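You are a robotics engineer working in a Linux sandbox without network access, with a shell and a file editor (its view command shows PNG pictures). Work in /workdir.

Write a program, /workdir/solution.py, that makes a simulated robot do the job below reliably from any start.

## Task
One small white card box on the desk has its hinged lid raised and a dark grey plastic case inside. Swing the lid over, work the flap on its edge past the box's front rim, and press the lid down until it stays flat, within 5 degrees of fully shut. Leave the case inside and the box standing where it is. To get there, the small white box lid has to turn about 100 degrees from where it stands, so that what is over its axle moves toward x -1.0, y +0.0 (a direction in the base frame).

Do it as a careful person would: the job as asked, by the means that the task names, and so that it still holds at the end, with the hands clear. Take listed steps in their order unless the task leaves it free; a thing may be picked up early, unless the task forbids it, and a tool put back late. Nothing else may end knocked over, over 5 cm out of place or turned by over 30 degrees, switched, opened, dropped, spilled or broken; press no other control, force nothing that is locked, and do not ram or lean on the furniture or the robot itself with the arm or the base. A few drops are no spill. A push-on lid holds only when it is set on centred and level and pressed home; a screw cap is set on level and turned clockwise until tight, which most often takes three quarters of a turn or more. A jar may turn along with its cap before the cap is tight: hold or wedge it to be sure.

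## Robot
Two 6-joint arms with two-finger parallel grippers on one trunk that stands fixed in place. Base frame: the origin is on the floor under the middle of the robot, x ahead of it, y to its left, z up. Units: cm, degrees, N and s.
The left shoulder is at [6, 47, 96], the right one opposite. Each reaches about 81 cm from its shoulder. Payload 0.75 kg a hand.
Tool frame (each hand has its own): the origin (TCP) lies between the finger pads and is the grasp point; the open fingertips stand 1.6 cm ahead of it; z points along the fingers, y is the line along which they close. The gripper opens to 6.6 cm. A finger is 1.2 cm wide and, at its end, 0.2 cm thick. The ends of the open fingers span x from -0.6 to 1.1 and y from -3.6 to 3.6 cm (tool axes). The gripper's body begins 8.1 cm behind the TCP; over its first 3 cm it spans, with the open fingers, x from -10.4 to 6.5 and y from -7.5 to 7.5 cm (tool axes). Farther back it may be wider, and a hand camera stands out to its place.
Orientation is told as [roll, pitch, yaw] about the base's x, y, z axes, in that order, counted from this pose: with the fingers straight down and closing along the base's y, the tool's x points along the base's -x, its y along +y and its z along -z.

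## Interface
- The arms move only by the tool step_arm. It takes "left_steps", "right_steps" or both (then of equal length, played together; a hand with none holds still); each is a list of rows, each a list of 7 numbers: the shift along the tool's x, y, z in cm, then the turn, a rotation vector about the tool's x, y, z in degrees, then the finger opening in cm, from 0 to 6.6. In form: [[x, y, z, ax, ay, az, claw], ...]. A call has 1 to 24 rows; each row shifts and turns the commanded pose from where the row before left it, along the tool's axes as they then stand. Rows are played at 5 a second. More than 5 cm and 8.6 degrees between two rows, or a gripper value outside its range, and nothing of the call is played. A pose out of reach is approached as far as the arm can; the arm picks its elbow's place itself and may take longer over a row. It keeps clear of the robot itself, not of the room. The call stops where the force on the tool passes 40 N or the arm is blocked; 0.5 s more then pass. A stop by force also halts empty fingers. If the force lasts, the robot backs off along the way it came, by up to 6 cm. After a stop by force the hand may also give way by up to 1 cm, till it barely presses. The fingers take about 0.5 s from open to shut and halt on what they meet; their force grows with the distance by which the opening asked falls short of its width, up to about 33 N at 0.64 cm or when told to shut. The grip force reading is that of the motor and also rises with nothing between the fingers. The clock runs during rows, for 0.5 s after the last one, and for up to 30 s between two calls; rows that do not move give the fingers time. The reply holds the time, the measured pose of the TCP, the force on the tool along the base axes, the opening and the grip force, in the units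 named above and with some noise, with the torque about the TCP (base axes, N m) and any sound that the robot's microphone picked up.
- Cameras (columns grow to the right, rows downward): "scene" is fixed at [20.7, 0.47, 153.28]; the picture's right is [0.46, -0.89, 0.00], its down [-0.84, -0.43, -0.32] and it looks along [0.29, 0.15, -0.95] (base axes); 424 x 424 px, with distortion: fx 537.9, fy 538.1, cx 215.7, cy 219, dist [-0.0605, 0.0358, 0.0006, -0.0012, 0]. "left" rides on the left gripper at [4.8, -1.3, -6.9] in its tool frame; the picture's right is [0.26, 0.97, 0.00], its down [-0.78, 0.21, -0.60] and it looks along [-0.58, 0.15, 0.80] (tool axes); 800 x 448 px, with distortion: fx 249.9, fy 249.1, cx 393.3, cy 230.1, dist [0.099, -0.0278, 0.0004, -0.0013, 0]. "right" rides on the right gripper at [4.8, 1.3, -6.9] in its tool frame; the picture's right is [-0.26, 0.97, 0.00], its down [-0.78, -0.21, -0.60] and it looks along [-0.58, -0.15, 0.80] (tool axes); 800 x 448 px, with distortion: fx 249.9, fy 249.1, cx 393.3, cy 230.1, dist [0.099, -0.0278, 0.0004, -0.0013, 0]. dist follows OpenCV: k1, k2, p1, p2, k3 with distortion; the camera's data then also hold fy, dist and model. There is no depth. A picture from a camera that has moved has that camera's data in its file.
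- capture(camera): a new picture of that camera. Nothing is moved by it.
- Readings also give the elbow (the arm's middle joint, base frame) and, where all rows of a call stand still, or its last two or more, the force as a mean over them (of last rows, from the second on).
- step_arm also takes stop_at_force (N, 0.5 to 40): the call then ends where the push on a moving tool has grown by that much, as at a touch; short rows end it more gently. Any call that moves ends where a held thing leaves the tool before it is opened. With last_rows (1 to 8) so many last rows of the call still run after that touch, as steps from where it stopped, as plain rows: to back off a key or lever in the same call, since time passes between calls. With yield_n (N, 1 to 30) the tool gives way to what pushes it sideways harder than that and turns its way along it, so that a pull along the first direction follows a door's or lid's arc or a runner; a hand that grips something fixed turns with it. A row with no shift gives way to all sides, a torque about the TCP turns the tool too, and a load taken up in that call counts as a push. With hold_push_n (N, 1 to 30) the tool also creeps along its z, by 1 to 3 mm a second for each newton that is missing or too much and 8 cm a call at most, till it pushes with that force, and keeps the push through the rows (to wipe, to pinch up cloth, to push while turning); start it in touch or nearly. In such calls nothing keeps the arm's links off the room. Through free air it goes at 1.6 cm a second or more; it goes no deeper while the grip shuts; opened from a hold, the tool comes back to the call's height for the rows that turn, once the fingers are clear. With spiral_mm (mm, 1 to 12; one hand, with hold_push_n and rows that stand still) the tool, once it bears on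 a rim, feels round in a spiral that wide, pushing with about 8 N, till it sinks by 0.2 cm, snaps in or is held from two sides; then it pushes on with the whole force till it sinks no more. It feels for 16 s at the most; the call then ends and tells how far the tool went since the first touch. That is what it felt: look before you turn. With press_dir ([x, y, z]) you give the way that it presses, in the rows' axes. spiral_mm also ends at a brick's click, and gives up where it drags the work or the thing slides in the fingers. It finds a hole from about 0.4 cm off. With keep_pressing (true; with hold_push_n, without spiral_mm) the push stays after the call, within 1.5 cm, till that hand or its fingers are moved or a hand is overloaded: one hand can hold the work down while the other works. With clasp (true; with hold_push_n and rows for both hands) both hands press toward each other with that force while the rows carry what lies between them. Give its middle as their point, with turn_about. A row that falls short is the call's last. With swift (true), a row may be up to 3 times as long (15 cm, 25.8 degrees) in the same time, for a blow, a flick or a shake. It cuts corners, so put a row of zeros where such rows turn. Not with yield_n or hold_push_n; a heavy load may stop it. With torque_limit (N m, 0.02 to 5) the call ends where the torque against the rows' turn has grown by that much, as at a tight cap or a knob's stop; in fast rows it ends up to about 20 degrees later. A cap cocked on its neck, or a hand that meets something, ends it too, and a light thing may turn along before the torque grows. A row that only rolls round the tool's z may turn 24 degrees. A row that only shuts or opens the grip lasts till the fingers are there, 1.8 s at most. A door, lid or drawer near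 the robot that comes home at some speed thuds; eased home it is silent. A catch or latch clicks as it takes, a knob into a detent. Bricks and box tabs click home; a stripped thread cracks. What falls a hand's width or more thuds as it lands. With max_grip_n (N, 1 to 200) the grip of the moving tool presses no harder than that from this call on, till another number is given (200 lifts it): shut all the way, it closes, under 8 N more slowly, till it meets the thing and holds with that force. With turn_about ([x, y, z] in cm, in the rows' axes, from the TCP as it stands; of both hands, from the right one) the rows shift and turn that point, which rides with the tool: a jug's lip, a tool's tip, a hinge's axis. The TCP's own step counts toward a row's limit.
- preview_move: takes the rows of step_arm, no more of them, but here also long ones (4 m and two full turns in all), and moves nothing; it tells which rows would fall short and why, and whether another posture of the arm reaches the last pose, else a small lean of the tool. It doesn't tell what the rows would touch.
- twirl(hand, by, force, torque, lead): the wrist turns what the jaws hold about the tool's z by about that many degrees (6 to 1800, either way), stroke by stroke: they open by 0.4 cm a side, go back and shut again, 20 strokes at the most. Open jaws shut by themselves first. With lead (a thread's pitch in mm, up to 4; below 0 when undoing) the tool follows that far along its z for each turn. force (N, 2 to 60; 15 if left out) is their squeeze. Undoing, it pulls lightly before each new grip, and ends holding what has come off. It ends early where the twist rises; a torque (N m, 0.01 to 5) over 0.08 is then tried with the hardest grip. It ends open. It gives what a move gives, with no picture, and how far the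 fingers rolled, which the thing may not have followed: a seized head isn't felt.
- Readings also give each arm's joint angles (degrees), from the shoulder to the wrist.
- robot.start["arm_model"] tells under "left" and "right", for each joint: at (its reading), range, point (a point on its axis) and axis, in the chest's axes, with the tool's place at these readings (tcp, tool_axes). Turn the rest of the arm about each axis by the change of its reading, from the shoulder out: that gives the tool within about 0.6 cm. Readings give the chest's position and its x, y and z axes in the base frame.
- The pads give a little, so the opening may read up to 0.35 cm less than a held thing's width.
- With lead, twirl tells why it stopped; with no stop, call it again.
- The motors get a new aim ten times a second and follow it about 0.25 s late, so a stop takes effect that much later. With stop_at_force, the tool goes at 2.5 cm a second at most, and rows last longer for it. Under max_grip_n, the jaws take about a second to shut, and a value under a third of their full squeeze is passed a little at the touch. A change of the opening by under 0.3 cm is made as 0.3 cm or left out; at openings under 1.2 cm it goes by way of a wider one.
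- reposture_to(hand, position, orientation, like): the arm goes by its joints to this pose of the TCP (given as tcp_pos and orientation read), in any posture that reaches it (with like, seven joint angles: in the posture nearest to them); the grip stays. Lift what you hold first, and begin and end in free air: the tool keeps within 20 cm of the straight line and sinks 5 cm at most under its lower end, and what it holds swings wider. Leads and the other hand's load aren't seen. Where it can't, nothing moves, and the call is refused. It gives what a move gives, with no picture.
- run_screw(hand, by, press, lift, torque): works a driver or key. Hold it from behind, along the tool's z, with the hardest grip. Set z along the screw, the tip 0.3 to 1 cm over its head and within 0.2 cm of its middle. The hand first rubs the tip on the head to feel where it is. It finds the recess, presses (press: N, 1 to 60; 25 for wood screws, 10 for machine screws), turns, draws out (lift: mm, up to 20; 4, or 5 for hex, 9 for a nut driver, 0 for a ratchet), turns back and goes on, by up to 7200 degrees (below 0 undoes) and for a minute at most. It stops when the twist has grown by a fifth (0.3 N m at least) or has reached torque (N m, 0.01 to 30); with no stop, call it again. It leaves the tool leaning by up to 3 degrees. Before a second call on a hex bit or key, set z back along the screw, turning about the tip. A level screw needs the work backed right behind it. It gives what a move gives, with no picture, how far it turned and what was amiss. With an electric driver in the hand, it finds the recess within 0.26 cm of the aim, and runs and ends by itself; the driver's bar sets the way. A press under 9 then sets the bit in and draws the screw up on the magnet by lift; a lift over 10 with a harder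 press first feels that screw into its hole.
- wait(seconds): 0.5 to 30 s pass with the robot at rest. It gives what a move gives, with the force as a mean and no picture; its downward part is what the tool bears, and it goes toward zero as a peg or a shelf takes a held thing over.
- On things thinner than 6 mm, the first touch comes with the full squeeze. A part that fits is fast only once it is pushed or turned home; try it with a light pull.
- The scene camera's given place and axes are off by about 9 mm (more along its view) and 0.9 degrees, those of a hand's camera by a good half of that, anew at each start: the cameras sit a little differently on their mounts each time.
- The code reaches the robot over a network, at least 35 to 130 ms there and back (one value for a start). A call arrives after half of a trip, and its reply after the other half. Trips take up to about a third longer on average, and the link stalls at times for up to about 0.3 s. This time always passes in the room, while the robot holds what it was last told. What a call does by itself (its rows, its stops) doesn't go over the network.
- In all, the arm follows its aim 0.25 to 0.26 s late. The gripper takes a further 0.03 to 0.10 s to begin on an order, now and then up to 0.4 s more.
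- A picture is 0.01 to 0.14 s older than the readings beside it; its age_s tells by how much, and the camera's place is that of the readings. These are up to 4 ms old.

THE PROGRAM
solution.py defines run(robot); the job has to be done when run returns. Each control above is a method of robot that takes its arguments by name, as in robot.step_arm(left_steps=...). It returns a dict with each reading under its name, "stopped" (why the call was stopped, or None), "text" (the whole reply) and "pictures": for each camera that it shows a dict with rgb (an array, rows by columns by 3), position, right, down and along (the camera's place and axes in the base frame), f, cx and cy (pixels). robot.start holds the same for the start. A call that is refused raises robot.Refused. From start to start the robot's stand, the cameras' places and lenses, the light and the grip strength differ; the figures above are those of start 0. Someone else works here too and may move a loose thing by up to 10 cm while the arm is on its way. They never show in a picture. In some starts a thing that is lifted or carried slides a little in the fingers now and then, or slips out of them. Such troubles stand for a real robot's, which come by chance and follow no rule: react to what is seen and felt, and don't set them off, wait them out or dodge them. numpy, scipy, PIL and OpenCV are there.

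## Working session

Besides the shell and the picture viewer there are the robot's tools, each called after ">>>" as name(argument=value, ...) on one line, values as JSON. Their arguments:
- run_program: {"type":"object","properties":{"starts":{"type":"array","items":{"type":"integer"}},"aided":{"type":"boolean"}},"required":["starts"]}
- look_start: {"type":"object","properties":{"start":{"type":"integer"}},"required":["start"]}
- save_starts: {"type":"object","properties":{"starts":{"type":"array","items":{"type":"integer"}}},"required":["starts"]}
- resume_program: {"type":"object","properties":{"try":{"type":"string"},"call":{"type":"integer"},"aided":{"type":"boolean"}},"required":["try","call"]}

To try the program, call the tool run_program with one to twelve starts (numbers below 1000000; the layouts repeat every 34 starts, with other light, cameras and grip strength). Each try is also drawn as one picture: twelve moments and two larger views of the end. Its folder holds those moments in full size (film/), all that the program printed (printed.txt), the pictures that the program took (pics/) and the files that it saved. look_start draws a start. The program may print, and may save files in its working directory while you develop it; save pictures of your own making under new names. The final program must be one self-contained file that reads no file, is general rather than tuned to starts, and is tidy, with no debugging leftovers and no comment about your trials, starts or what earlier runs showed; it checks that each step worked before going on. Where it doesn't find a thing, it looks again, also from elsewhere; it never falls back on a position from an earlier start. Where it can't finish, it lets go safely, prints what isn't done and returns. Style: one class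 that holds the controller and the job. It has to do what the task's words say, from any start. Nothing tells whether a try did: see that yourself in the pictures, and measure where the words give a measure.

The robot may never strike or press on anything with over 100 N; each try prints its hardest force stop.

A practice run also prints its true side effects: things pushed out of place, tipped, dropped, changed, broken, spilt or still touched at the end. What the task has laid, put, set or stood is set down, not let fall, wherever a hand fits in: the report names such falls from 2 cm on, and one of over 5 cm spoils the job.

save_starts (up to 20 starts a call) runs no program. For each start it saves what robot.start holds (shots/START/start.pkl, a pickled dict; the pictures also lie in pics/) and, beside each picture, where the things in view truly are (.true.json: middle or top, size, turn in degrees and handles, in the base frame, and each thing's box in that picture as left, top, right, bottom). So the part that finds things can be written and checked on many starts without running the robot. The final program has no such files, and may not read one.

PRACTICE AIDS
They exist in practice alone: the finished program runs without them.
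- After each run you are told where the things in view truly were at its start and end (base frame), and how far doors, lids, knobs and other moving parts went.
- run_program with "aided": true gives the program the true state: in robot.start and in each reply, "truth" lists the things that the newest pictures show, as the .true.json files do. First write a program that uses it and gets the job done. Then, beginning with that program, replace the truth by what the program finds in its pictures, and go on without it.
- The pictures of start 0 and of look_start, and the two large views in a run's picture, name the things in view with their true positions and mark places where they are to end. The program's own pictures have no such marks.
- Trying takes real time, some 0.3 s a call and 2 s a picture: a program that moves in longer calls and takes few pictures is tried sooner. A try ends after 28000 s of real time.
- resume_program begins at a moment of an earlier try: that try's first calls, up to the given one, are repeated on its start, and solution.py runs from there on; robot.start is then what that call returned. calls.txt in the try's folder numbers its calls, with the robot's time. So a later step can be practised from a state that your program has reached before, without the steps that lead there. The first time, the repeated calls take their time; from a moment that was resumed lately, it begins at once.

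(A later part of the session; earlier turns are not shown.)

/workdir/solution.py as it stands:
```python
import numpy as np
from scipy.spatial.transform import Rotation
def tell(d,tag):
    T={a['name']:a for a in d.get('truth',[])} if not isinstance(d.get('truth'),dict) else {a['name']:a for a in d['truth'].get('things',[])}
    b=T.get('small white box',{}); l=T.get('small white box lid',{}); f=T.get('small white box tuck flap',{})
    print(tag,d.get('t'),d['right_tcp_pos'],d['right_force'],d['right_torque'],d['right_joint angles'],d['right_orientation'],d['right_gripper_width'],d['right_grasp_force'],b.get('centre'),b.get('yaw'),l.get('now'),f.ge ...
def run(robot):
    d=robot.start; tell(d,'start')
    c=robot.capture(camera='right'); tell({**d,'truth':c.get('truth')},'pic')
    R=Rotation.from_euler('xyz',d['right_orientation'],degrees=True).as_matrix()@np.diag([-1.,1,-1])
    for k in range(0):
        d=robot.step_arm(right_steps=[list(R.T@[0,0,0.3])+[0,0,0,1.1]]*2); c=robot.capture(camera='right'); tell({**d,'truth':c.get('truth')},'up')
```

>>> resume_program(try="033_start2052", call=68, aided=true)

```text
start 2052: the program ran to its end; ended at 90 s after 1 calls; force stops 0; side effects: box case lid is still touched; box case flap is still touched; picture: runs/038_start2052/film.png
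truly, at the start (base frame, cm): small white box lid middle [54.0, 6.1, 76.4], turned to 99.6 degrees (shut 0.0, open 150.0); small white box tuck flap middle [54.1, 6.1, 79.5], turned to -36.6 degrees (shut -40.0, open 20.0); board case middle [50.5, 6.0, 72.0], turned -90.0 degrees; small white box middle [50.4, 6.0, 71.9], turned -90.0 degrees; brown camera box middle [55.5, 5.1, 73.0], turned -91.0 degrees; brown camera box lid middle [57.0, 5.1, 73.0], turned to -0.0 degrees (shut 0.0, open 150.0); right ear cup middle [66.7, 3.1, 75.6], turned to 0.0 degrees (shut 0.0, open 25.0); headphones middle [69.6, -3.9, 74.4], turned -90.0 degrees; left ear cup middle [72.5, 3.1, 75.6], turned to -0.0 degrees (shut 0.0, open -25.0); desk crank middle [40.7, 9.6, 60.2], turned to -0.0 degrees (shut 0.0, open 14400.0); right speaker grille middle [81.1, 28.3, 84.9], turned -91.0 degrees; computer mouse middle [45.8, 35.5, 59.0], turned -77.0 degrees; headphone pouch middle [74.5, 0.8, 71.2], turned -90.0 degrees; mouse mat middle [48.9, 35.4, 56.9], turned -90.0 degrees
truly, at the end (base frame, cm): small white box lid middle [50.5, 5.9, 74.0], turned to 0.0 degrees (shut 0.0, open 150.0); small white box middle [50.4, 5.8, 72.7], turned -90.0 degrees; brown camera box middle [55.6, 5.1, 73.0], turned -89.0 degrees; brown camera box lid middle [57.1, 5.1, 73.0], turned to -0.0 degrees (shut 0.0, open 150.0); desk crank middle [40.7, 9.6, 60.2], turned to -0.0 degrees (shut 0.0, open 14400.0); right ear cup middle [66.7, 3.1, 75.6], turned to 0.0 degrees (shut 0.0, open 25.0); headphones middle [69.6, -3.9, 74.4], turned -90.0 degrees; left ear cup middle [72.5, 3.1, 75.6], turned to -0.0 degrees (shut 0.0, open -25.0); computer mouse middle [45.8, 35.5, 59.0], turned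 -77.0 degrees; headphone pouch middle [74.5, 0.8, 71.2], turned -90.0 degrees; mouse mat middle [48.9, 35.4, 56.9], turned -90.0 degrees; right speaker grille middle [81.1, 28.3, 84.9], turned -91.0 degrees; right key middle [39.6, 47.0, 59.3], slid to -0.0 (shut 0.0, open 0.4); Up key middle [41.5, 48.9, 59.4], slid to -0.0 (shut 0.0, open 0.4); down key middle [39.6, 48.9, 59.3], slid to -0.0 (shut 0.0, open 0.4); left key middle [39.6, 50.8, 59.3], slid to -0.0 (shut 0.0, open 0.4)
truly, parts that move: small white box lid turns from 0 (shut) to 150 (open) degrees: 99.6 at the start, -0 to 99.6 on the way, 0 at the end; small white box tuck flap turns from -40 (shut) to 20 (open) degrees: -36.6 at the start, -36.6 to -36.6 on the way, -36.6 at the end; brown camera box lid turns from 0 (shut) to 150 (open) degrees: -0 at the start, -0 to -0 on the way, -0 at the end; right ear cup turns from 0 (shut) to 25 (open) degrees: 0 at the start, 0 to 0 on the way, 0 at the end; left ear cup turns from 0 (shut) to -25 (open) degrees: -0 at the start, -0 to -0 on the way, -0 at the end; desk crank turns from 0 (shut) to 14400 (open) degrees: -0 at the start, -0 to -0 on the way, -0 at the end; right key slides from 0 (shut) to 4 (open) mm: -0 at the start, -0 to -0 on the way, -0 at the end; Up key slides from 0 (shut) to 4 (open) mm: -0 at the start, -0 to -0 on the way, -0 at the end
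start 90.3 [48.73, 4.16, 75.57] [4.5, 6.9, -12.7] [0.26, -0.03, 0.28] [52.3, 56.9, 0.0, 71.2, -60.2, 8.6, -24.3] [-48.0, 0.6, 132.9] 1.14 0.1 [50.4, 5.8, 72.7] -89.0 0.0 None []
pic 90.3 [48.73, 4.16, 75.57] [4.5, 6.9, -12.7] [0.26, -0.03, 0.28] [52.3, 56.9, 0.0, 71.2, -60.2, 8.6, -24.3] [-48.0, 0.6, 132.9] 1.14 0.1 [50.4, 5.8, 72.7] -89.0 0.0 None []
```

```bash
cd /workdir; ls runs/038_start2052/pics; python3 - <<'E'
import cv2,glob,numpy as np
a=cv2.imread('/workdir/runs/033_start2052/pics/081_right.png'); b=cv2.imread(sorted(glob.glob('/workdir/runs/038_start2052/pics/*_right.png'))[-1]); c=cv2.imread('/workdir/runs/033_start2052/pics/087_right.png'); d=cv2.imread('/workdir/runs/033_start2052/pics/107_right.png')
f=lambda i:cv2.resize(i[60:260,300:520],None,fx=3.5,fy=3.5,interpolation=cv2.INTER_CUBIC)
cv2.imwrite('/tmp/m.png',np.vstack([np.hstack([f(a),f(b)]),np.hstack([f(c),cv2.resize(d[:400,260:700],(770,700))])]))
E
```

```text
084_right.json
084_right.png
```

View /tmp/m.png

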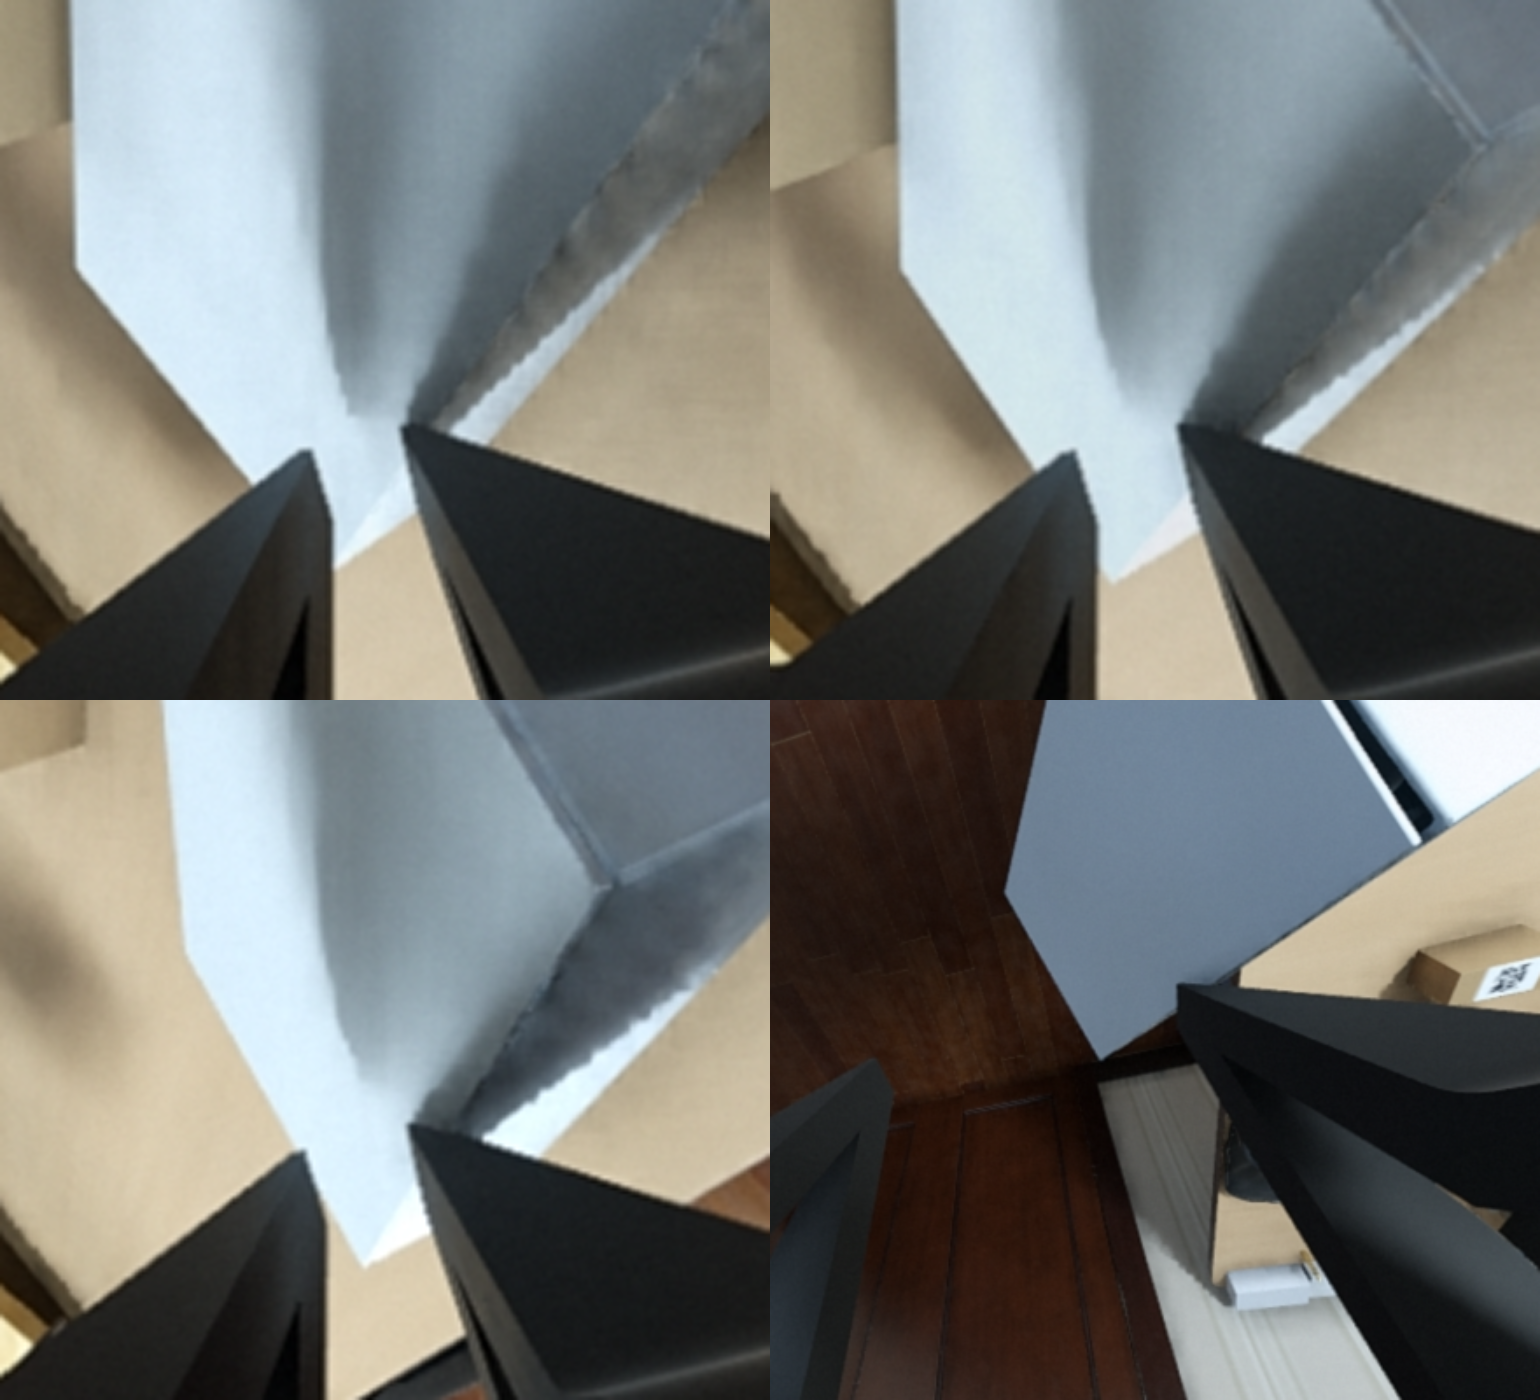

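```bash
cd /workdir; ls; ls dev; cat dev/final.sh; cat dev/mk.sh; wc -l dev/s1.py dev/s2.py
```

```text
__pycache__
dev
pics
runs
shots
solution.py
start0
c1.py
ctl.py
dbg.py
dv.py
e1.py
e2.py
e3.py
e4.py
e5.py
e6.py
e7.py
e8.py
f1.py
f2.py
f3.py
f4.py
final.sh
final_v1.py
fl.py
j1.py
j2.py
k1.py
kin.py
lg.py
lib0.py
mk.sh
mont.py
plot.py
post.py
q1.py
r1.py
r2.py
r3.py
r4.py
r5.py
r6.py
rp.py
rp2.py
s1.py
s1_a.py
s1_b.py
s1_c.py
s1_d.py
s1_e.py
s2.py
s2_b.py
s2_c.py
s2_d.py
s2_e.py
s2_f.py
s2_g.py
s2_old.py
seq.py
show.py
t1.py
t2.py
t3.py
tl.sh
v1.py
v2.py
vis.py
x1.py
x2.py
x3.py
x4.py
x5.py
x6.py
y1.py
#!/bin/bash
cd /workdir/dev
python3 - <<'P'
a=open('s1.py').read().rstrip('\n'); b=open('s2.py').read().strip('\n')
s=a+'\n\n\n'+b+'\n\n\ndef run(robot):\n    BoxCloser(robot).run()\n'
s=''.join(l for l in s.splitlines(True) if '# DBG' not in l and 'fit_fingers.dbg' not in l)
open('/workdir/solution.py','w').write(s)
P
python3 -m py_compile /workdir/solution.py
#!/bin/bash
cd /workdir/dev; cat "$@" > /workdir/solution.py; python3 -m py_compile /workdir/solution.py
  371 dev/s1.py
  414 dev/s2.py
  785 total
```

```bash
cd /workdir; cat dev/s2.py
```

```text
# ---------------------------------------------------------------- the controller and the job

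class BoxCloser:
    """Both arms, what they know of the box, and the job. A step that fails raises RuntimeError."""

    LOOKOUTS = np.array([[36.0, 28, 98], [38, 15, 98], [42, 22, 103]])     # of the left hand, in the base frame
    TUCK_WIDTH = 1.1
    TUCK_Y = 3.3                        # the flap is pushed nearly in line with the backing finger
    TUCK_LID = 19.0
    LEARNING = np.array([0.3, 0.6, 0.3, 0, 0.3, 0])
    NAIL = finger_point(CORNER, 1, TUCK_WIDTH)      # the corner of the lower right finger that works the flap
    LIDS = (0, 4, 9, 14, 19, 25, 33, 42, 52, 63, 75, 87, 100, 112)

    def __init__(self, robot):
        self.robot, self.reading = robot, robot.start
        # The left fingers come from the left, the right ones from the front and one above the other.
        # A hand checks its camera at its perch, watches from its post, and must reach its far places.
        self.left = self.make_hand(
            "left", side=1, perch=np.array([1.0, 16, 12]), gaze=aim(-80, 66), post=np.array([-1.0, 10, 7]),
            far=[[6.8, 2.4, 7], [5, 3, 1.5]], stances=[aim(yaw, 48, 13) for yaw in (-96, -85, -72, -60)])
        self.right = self.make_hand(
            "right", side=-1, perch=np.array([-9.0, -3, 12]), gaze=aim(25, 66, -90), post=np.array([-8, -3.5, 6.5]),
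            far=[[-1.8, 4, 2.5]], stances=[aim(yaw, dip, -90) for yaw, dip in ((35, 48), (43, 42), (50, 36))])
        self.place, self.yaw, self.lid, self.splay = None, 0.0, RAISED, SPLAYED

    # ------------------------------------------------------------ arms

    def make_hand(self, name, **places):
        start = self.robot.start
        model, pic = start["arm_model"][name], start["pictures"][name]
        free = [i for i, (low, high) in enumerate(model["range"]) if high > low]
        chest, base = np.array(start["chest axes"]).T, np.array(start["chest position"])
        axes = np.array(model["axis"])[free] @ chest.T
        hand = SimpleNamespace(
            name=name, free=free, zero=np.array(model["at"])[free], limits=np.array(model["range"])[free],
            pivots=np.array(model["point"])[free] @ chest.T + base,
            pins=axes / np.linalg.norm(axes, axis=1, keepdims=True), tcp=chest @ model["tcp"] + base,
            tool=Rotation.from_matrix(chest @ np.array(model["tool_axes"]).T).as_matrix(),
            lag_up=np.array([-0.17, -0.55, -0.65, 0, 0.05, 0]), lag_down=np.array([0.1, 2.0, 0.35, 0, 0.45, 0]),
            sense=np.ones(6), width=OPEN, calibrated=False, stance=None,
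            origin=np.zeros(3), frame=np.eye(3), skew=np.eye(3), **places)
        tcp, hand.attitude = hand.order = self.read_pose(hand)
        hand.goal = hand.order_joints = self.joints(hand)
        hand.eye, hand.camera = (pic["position"] - tcp) @ hand.attitude, hand.attitude.T @ camera_axes(pic)
        return hand

    def read_pose(self, hand):
        angles = Rotation.from_euler("xyz", self.reading[hand.name + "_orientation"], degrees=True)
        return np.array(self.reading[hand.name + "_tcp_pos"], float), angles.as_matrix() @ np.diag([-1.0, 1, -1])

    def joints(self, hand):
        return self.inverse(hand, *self.read_pose(hand),
                            np.array(self.reading[hand.name + "_joint angles"])[hand.free])[0]

    @staticmethod
    def forward(hand, joints):
        """TCP, tool axes and Jacobian at the given joint angles."""
        spin, shift, pivots, pins = np.eye(3), np.zeros(3), [], []
        for pivot, pin, angle in zip(hand.pivots, hand.pins, joints - hand.zero):
            pivots.append(spin @ pivot + shift)
            pins.append(spin @ pin)
            step = turn(pins[-1] * angle)
            spin, shift = step @ spin, step @ (shift - pivots[-1]) + pivots[-1]
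        tcp = spin @ hand.tcp + shift
        return tcp, spin @ hand.tool, np.vstack([np.radians(np.cross(pins, tcp - np.array(pivots))).T,
                                                 np.transpose(pins)])

    def inverse(self, hand, tcp, axes, joints):
        """The nearest joint angles for a pose, and whether they reach it."""
        for _ in range(40):
            at, frame, jac = self.forward(hand, joints)
            error = np.r_[tcp - at, turn_vector(axes @ frame.T)]
            if np.abs(error).max() < 1e-3:
                break
            step = np.linalg.solve(jac.T @ jac + 1e-4 * np.eye(6), jac.T @ error)
            joints = np.clip(joints + step * min(1, 15 / np.abs(step).max()), *hand.limits.T)
        return joints, np.abs(error).max() < 0.05

    def plan(self, hand, joints, tips, attitude, pace):
        """Joint angles along each straight leg of the fingertips' way."""
        tcp, axes, _ = self.forward(hand, joints)
        tip, legs = tcp + axes @ TIP, []
        for goal in tips:
            twist = turn_vector(axes.T @ attitude)
            count = int(max(np.linalg.norm(goal - tip) / pace, np.linalg.norm(twist) / 6)) + 1
            legs.append([])
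            for share in np.arange(1, count + 1) / count:
                frame = axes @ turn(twist * share)
                joints, reached = self.inverse(hand, tip + (goal - tip) * share - frame @ TIP, frame, joints)
                if not reached:
                    raise RuntimeError(f"the {hand.name} hand does not reach its place")
                legs[-1].append(joints)
            tip, axes = goal, attitude
        return legs

    def travel(self, hand, tips, attitude, pace, touching=False):
        """Take the fingertips through places in the base frame, as the arm reads them, `pace` cm a row.

        Each joint trails its order by its friction, so the order leads by what was last seen of that,
        and the slack is taken up before a joint turns back. A move in touch keeps the push it has.
        """
        joints = start = hand.goal if touching else self.joints(hand)
        rows = []
        for leg in self.plan(hand, joints, tips, attitude, pace):
            for k, angles in enumerate(leg):
                turned = (leg[min(k + 3, len(leg) - 1)] - joints) * hand.sense < (-0.25 if touching else -0.1)
                hand.sense = np.where(turned, -hand.sense, hand.sense)
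                lag = np.where(hand.sense > 0, hand.lag_up, hand.lag_down)
                if turned[1:3].any() and pace <= 1:
                    for _ in range(2):
                        rows += self.rows_to(hand, np.where(turned, joints - lag, hand.order_joints))
                moves = turned | ((angles - joints) * hand.sense > 0)
                joints = np.where(moves, angles, joints)
                rows += self.rows_to(hand, np.where(moves, joints - lag, hand.order_joints))
        hand.attitude, hand.goal = attitude, joints
        for first in range(0, len(rows), 24):
            self.reading = self.robot.step_arm(**{hand.name + "_steps": rows[first:first + 24]})
            if self.reading["stopped"]:
                hand.order = self.read_pose(hand)
                hand.order_joints = hand.goal = self.joints(hand)
                raise RuntimeError(f"the {hand.name} arm was stopped ({self.reading['stopped']})")
        if not touching:
            seen = self.joints(hand) - hand.order_joints
            for lag, side in ((hand.lag_up, 1), (hand.lag_down, -1)):
                lag += ((hand.sense == side) & (joints != start)) * self.LEARNING * np.clip(seen - lag, -0.6, 0.6)

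    def rows_to(self, hand, joints):
        """The rows that take a hand's order on to the pose of these joint angles."""
        (start, frame), (tcp, axes, _) = hand.order, self.forward(hand, joints)
        hand.order, hand.order_joints = (tcp, axes), joints
        twist = turn_vector(frame.T @ axes)
        count = int(max(np.linalg.norm(tcp - start) / 4.8, np.linalg.norm(twist) / 8.4)) + 1
        return [np.r_[(tcp - start) @ frame @ turn(twist * k / count) / count, twist / count, hand.width].tolist()
                for k in range(count)]

    def where(self, hand, point=TIP):
        """A point of the hand, and the hand's axes, in the box frame."""
        tcp, axes = self.read_pose(hand)
        true_axes = hand.skew.T @ axes
        return (tcp + axes @ TIP - hand.origin) @ hand.frame + true_axes @ (point - TIP), true_axes

    def move(self, hand, *places, axes=None, point=TIP, pace=1.0, touching=False):
        """Take a point of the hand through places in the box frame."""
        attitude = hand.attitude if axes is None else hand.skew @ axes
        offset = hand.skew.T @ attitude @ (point - TIP)
        tips = [hand.origin + hand.frame @ (place - offset) for place in places]
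        self.travel(hand, tips, attitude, pace, touching)

    def set_width(self, hand, width):
        hand.width = width
        self.reading = self.robot.step_arm(**{hand.name + "_steps": [[0.0] * 6 + [width]] * 2})

    def choose_stance(self, hand):
        """Settle on the first of a hand's stances in which it reaches its far places."""
        tips = [hand.origin + hand.frame @ place for place in hand.far]
        for stance in hand.stances:
            with contextlib.suppress(RuntimeError):
                self.plan(hand, self.joints(hand), tips, hand.skew @ stance, 3)
                hand.stance = stance
                return
        raise RuntimeError(f"the box is out of the {hand.name} hand's reach")

    def withdraw(self, lookout):
        """Draw each hand back from the box along its fingers, take it to its side of a lookout, and open it."""
        for hand in (self.right, self.left):
            if self.place is not None and self.where(hand)[0][2] < 12:
                tcp, axes = self.read_pose(hand)
                self.travel(hand, [tcp + axes @ (TIP - [0, 0, 5])], axes, 1)
            self.travel(hand, [lookout * [1, hand.side, 1]], aim(0, 90), 3)
            if hand.width != OPEN:
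                self.set_width(hand, OPEN)

    # ------------------------------------------------------------ looking

    def capture(self, camera):
        """A new picture. The exposure wavers, so if the desk is burnt out, the darkest of a few is kept."""
        pics = []
        while not pics or (len(pics) < 5 and desk_colour(pics[-1]).min() > 240):
            pics.append(self.robot.capture(camera=camera)["pictures"][camera])
        return min(pics, key=lambda pic: pic["rgb"].mean())

    def find_box(self, camera):
        """Place the box roughly: by its open tray, or else near where it last was. Tells whether it was seen."""
        pic, fits = self.capture(camera), []
        leads = [(place, [yaw], RAISED, 8) for place, yaw in open_trays(pic)]
        if self.place is not None and camera == "scene":
            leads.append((self.place, self.yaw + np.arange(-24, 25, 8), self.lid, 80))
        for place, yaws, lid, search in leads:
            guesses = [((pic["position"] - place) @ turn([0, 0, yaw]), turn([0, 0, -yaw]) @ camera_axes(pic),
                        lid, self.splay) for yaw in yaws]
            fit = fit_box(pic, clear_view(pic), guesses, [search / 4, search / 4, 4, 1, 1, 5, 8, 1], search)
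            fits.append(fit_box(pic, clear_view(pic), [(fit.eye, fit.axes, fit.lid, fit.splay)],
                                [2, 2, 4, 1, 1, 5, 8, 1], 8))
        shares = [min(fit.share, fit.hits.sum() / max(2.2 * fit.lid, 120)) for fit in fits]
        if max(shares, default=0) < 0.6:
            return False
        best = fits[np.argmax(shares)]
        frame = camera_axes(pic) @ best.axes.T
        self.place, self.yaw, self.lid = pic["position"] - frame @ best.eye, heading(frame), best.lid
        for hand in (self.left, self.right):
            hand.origin, hand.frame = self.place, turn([0, 0, self.yaw])
            hand.skew = hand.frame
        return True

    def search(self):
        """Stand the hands aside and look for the box; if it does not show, look from other places."""
        for lookout in self.LOOKOUTS:
            self.withdraw(lookout)
            if any(self.find_box(camera) for camera in ("scene", "right", "left")):
                return
        if self.place is None:
            raise RuntimeError("the box was not found")

    def calibrate(self, hand):
        """Find how the camera sits to the open fingers. They stay dark while the desk passes behind them."""
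        lightest = self.robot.start["pictures"][hand.name]["rgb"]
        for roll, shift in ((0, [0, 0, 0]), (25, [0, 3, 1]), (-25, [0, -2, 2]), (50, [2, 4, 2]), (-50, [2, 0, 3])):
            self.move(hand, hand.perch + shift, axes=hand.gaze @ turn([0, 0, roll]), pace=3)
            pic = self.capture(hand.name)
            lightest = np.maximum(lightest, pic["rgb"])
            mount = fit_fingers({**pic, "rgb": lightest}, hand.eye, hand.camera,
                                self.reading[hand.name + "_gripper_width"])
            if mount:
                (hand.eye, hand.camera), hand.calibrated = mount, True
                return
        raise RuntimeError(f"the {hand.name} camera does not show its fingertips clearly")

    def sight(self, hand):
        """A hand's picture, the part of it that the fingers leave free, and the camera in the box frame."""
        pic, width = self.capture(hand.name), self.reading[hand.name + "_gripper_width"]
        eye, axes = self.where(hand, hand.eye)
        return pic, view_past_fingers(pic, hand.eye, hand.camera, width), eye, axes @ hand.camera

    def look(self, hand, lids=None, splays=None, afresh=False):
        """Measure where the hand is from the box, and how lid and flap stand.

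        The fit starts from what is expected and is sought more widely if it comes out poor;
        `afresh`, it is sought widely at once, and if need be for any stand of the lid.
        """
        pic, view, eye, axes = self.sight(hand)
        states = list(itertools.product(lids or [self.lid], splays or [self.splay]))
        if afresh:
            fit, states = seek_box(pic, view, eye, axes, states), [(lid, self.splay) for lid in self.LIDS]
        else:
            fit = fit_box(pic, view, [(eye, axes, *state) for state in states], [0.4, 0.4, 0.4, 0.5, 0.5, 2, 3, 5], 16)
        if fit.share < 0.75:
            other = seek_box(pic, view, eye, axes, states)
            if other.score > fit.score + 20 and other.share > (0.6 if afresh else 0.8):
                fit = other
        self.lastfit = fit  # DBG
        if fit.hits[0] < 20 or fit.share < 0.5:
            raise RuntimeError(f"the {hand.name} camera does not show the box where it was")
        true_axes = fit.axes @ hand.camera.T
        tcp, axes = self.read_pose(hand)
        hand.skew = axes @ true_axes.T
        hand.frame = turn([0, 0, np.clip(self.yaw, heading(hand.skew) - 7, heading(hand.skew) + 7)])
        hand.origin = tcp + axes @ TIP - hand.frame @ (fit.eye - true_axes @ (hand.eye - TIP))
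        if hand is self.right:
            self.lid, self.splay = fit.lid, fit.splay

    # ------------------------------------------------------------ the job

    def take_posts(self):
        """Bring both hands up to the box and let each measure it."""
        for hand in (self.right, self.left):
            if not hand.calibrated:
                self.calibrate(hand)
        for hand in (self.right, self.left):
            hand.origin, hand.frame, hand.skew = self.right.origin, self.right.frame, self.right.frame
            self.choose_stance(hand)
            self.move(hand, hand.post + [0, 0, 5], axes=hand.stance, pace=2)
            self.look(hand, afresh=True)
            self.choose_stance(hand)
            self.move(hand, hand.post, axes=hand.stance)

    def survey(self):
        """From the posts, find how the box, its lid and its flap stand."""
        self.look(self.right, afresh=True)
        self.look(self.left, afresh=True)
        loose = self.lid > RIM_LID + 1 or (self.lid > FLAT_LID and self.flap_sticks_out())
        self.splay = SPLAYED if loose else TUCKED

    def flap_sticks_out(self):
        """Look along the box's front with the left camera: a flap that is outside shows against the desk."""
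        self.move(self.left, [-2.8, 18.5, 10], point=self.left.eye)
        pic, view, eye, axes = self.sight(self.left)
        inside, outside = (fit_box(pic, view, [(eye, axes, self.lid, splay)], [0.3, 0.3, 0.3, 0.5, 0.5, 2, 1, 1], 10)
                           for splay in (TUCKED, SPLAYED))
        print('[',*[(f.hits.astype(int).tolist(),f.shown.astype(int).tolist()) for f in (inside,outside)],']',end=' ')  # DBG
        return outside.hits.sum() > inside.hits.sum()

    def swing_lid(self):
        """Swing the lid over with the left fingertips, till the flap hangs a little above the rim."""
        hand, start = self.left, self.lid + 20
        self.move(hand, on_lid(start, 5.2, 0.3, 8.5), point=CORNER, axes=hand.stance, pace=2)
        self.look(hand)
        self.move(hand, on_lid(start, 5.6, 0.3, 6.5), on_lid(start, 5.6, 0.3, 3), point=CORNER)
        arc = [on_lid(lid, 5.2, 0.3, 3) for lid in np.arange(35, max(start - 5, 36), 5)[::-1]]
        self.move(hand, *arc, point=CORNER, pace=0.5)
        self.look(self.right, self.LIDS)
        for _ in range(6):
            if self.lid < self.TUCK_LID + 2:
                self.move(hand, self.where(hand)[0] + [0, 0.8, 1.5])
                return
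            goal = self.lid - 0.85 * (self.lid - self.TUCK_LID)
            self.move(hand, self.where(hand)[0] + on_lid(goal, 5.2) - on_lid(self.lid, 5.2), pace=0.25)
            self.look(self.right, list(np.arange(goal - 6, self.lid + 3, 3)))
        raise RuntimeError("the lid did not swing over")

    def back_box(self):
        """Ease the left fingertips against the box's back, at its left end, till the right camera sees it stir."""
        hand = self.left
        self.move(hand, [3.5, 7, 6.5], axes=hand.stance, pace=1.5)
        self.look(hand)
        self.move(hand, [4.5, 6, 1.9], [4.4, 3.6, 1.9])
        before = self.far_corner()
        for x in np.arange(4.0, 3.0, -0.17):
            self.move(hand, [x, 3.6, 1.9], pace=0.15, touching=True)
            if (self.far_corner() - before)[0] < -0.06:
                return
        raise RuntimeError("the left fingers did not meet the box's back")

    def far_corner(self):
        """Where the right camera sees the box's rear left corner, in the base frame."""
        hand = self.right
        self.look(hand)
        tcp, axes = self.read_pose(hand)
        return tcp + axes @ TIP + hand.skew @ (HALF - self.where(hand)[0])

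    def push_flap(self, lid, along, above, splays):
        """One short push with the lower right fingertip, and a look at what it did."""
        self.move(self.right, on_lid(lid, along, above, self.TUCK_Y), point=self.NAIL, pace=0.08, touching=True)
        self.look(self.right, [lid + change for change in (1.5, 0, -1.5, -3, -4.5)], splays)

    def tuck_flap(self):
        """Take the lid's edge between the right fingertips: the lower one folds the flap past square,
        the upper one keeps the lid from jumping up, and then brings it down with the flap behind the rim."""
        hand = self.right
        self.move(hand, [-5.5, 0.5, 5.5], point=self.NAIL, axes=hand.stance)
        self.look(hand, [self.lid + change for change in (-4, -2, 0, 2)], [SPLAYED])
        lid = self.lid
        for along, y in ((7.6, -0.7), (6.7, -0.15)):
            self.move(hand, on_lid(lid, along, -0.45, self.TUCK_Y + y), point=self.NAIL, pace=0.5)
            self.look(hand)
        self.push_flap(lid, 6.05, -0.45, [15, 22, 29, 36])
        if lid < 15:
            for lid in np.linspace(lid, 17, 4):
                self.push_flap(lid, 5.85, -0.4, [6, 14, 22, 30])
        for along in np.arange(5.7, 5.2, -0.1):
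            self.push_flap(18, along, -0.5, [-18, -10, -2, 6, 14])
            if self.splay < -12:
                break
        self.push_flap(13.5, 5.62, -0.5, [-18, -12, -6])
        self.move(hand, on_lid(8.5, 5.62, -0.5, self.TUCK_Y), on_lid(6.5, 5.75, -0.5, self.TUCK_Y),
                  point=self.NAIL, pace=0.08, touching=True)
        self.move(hand, [-3.05, self.TUCK_Y, 2.95], [-3.9, self.TUCK_Y - 0.4, 3.6], point=self.NAIL, pace=0.15,
                  touching=True)
        self.move(self.left, self.where(self.left)[0] + [0.5, 1, 1], [4.3, 8, 5], pace=1.5)

    def press_lid(self):
        """Ease the lid down with the right fingertip."""
        hand = self.right
        self.move(hand, [-4, 1, 5], [-2.3, 0.5, 4.4], point=self.NAIL, axes=hand.stance)
        self.look(hand)
        self.move(hand, [-2.3, 0.5, 3.3], point=self.NAIL, pace=0.15, touching=True)
        for z in (3.05, 2.85, 2.7, 2.55):
            self.move(hand, [-2.3, 0.5, z], point=self.NAIL, pace=0.04, touching=True)
            self.look(hand, [0, 1.5, 3, 4.5])
            if self.lid < FLAT_LID:
                break
        self.move(hand, [-2.6, 0.4, 4.2], point=self.NAIL, pace=0.3)

    def return_to_posts(self):
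        self.move(self.right, self.right.post, pace=1.5)
        self.move(self.left, self.left.post, pace=1.5)
        self.set_width(self.left, OPEN)

    def shut_box(self):
        """Do the step that the box's state calls for and look again, till it is shut with the hands off it."""
        self.search()
        self.take_posts()
        for attempt in itertools.count():
            self.survey()
            if self.lid < 2.2 and self.splay < 15:
                return
            if attempt == 5:
                raise RuntimeError("the lid does not stay shut with its flap inside")
            self.set_width(self.right, self.TUCK_WIDTH)
            if self.splay < 15:
                self.press_lid()
            else:
                self.set_width(self.left, 0.0)
                if self.lid > self.TUCK_LID + 5:
                    self.swing_lid()
                self.back_box()
                self.tuck_flap()
            self.return_to_posts()

    def run(self):
        """Do the job; after a step that failed, draw back and begin again from what is seen."""
        faults, troubles = (RuntimeError, ValueError, self.robot.Refused), []
        while len(troubles) < 5:
            try:
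                self.shut_box()
                self.withdraw(self.LOOKOUTS[0])
                print(f"The box is shut: its flap is inside and its lid {max(self.lid, 0):.1f} degrees from flat.")
                return
            except faults as error:
                troubles.append(error)
                print(f"Drawing back: {error}.")
        with contextlib.suppress(*faults):
            self.withdraw(self.LOOKOUTS[0])
        print(f"Not done: the box is not known to be shut, as {troubles[-1]}.")
```

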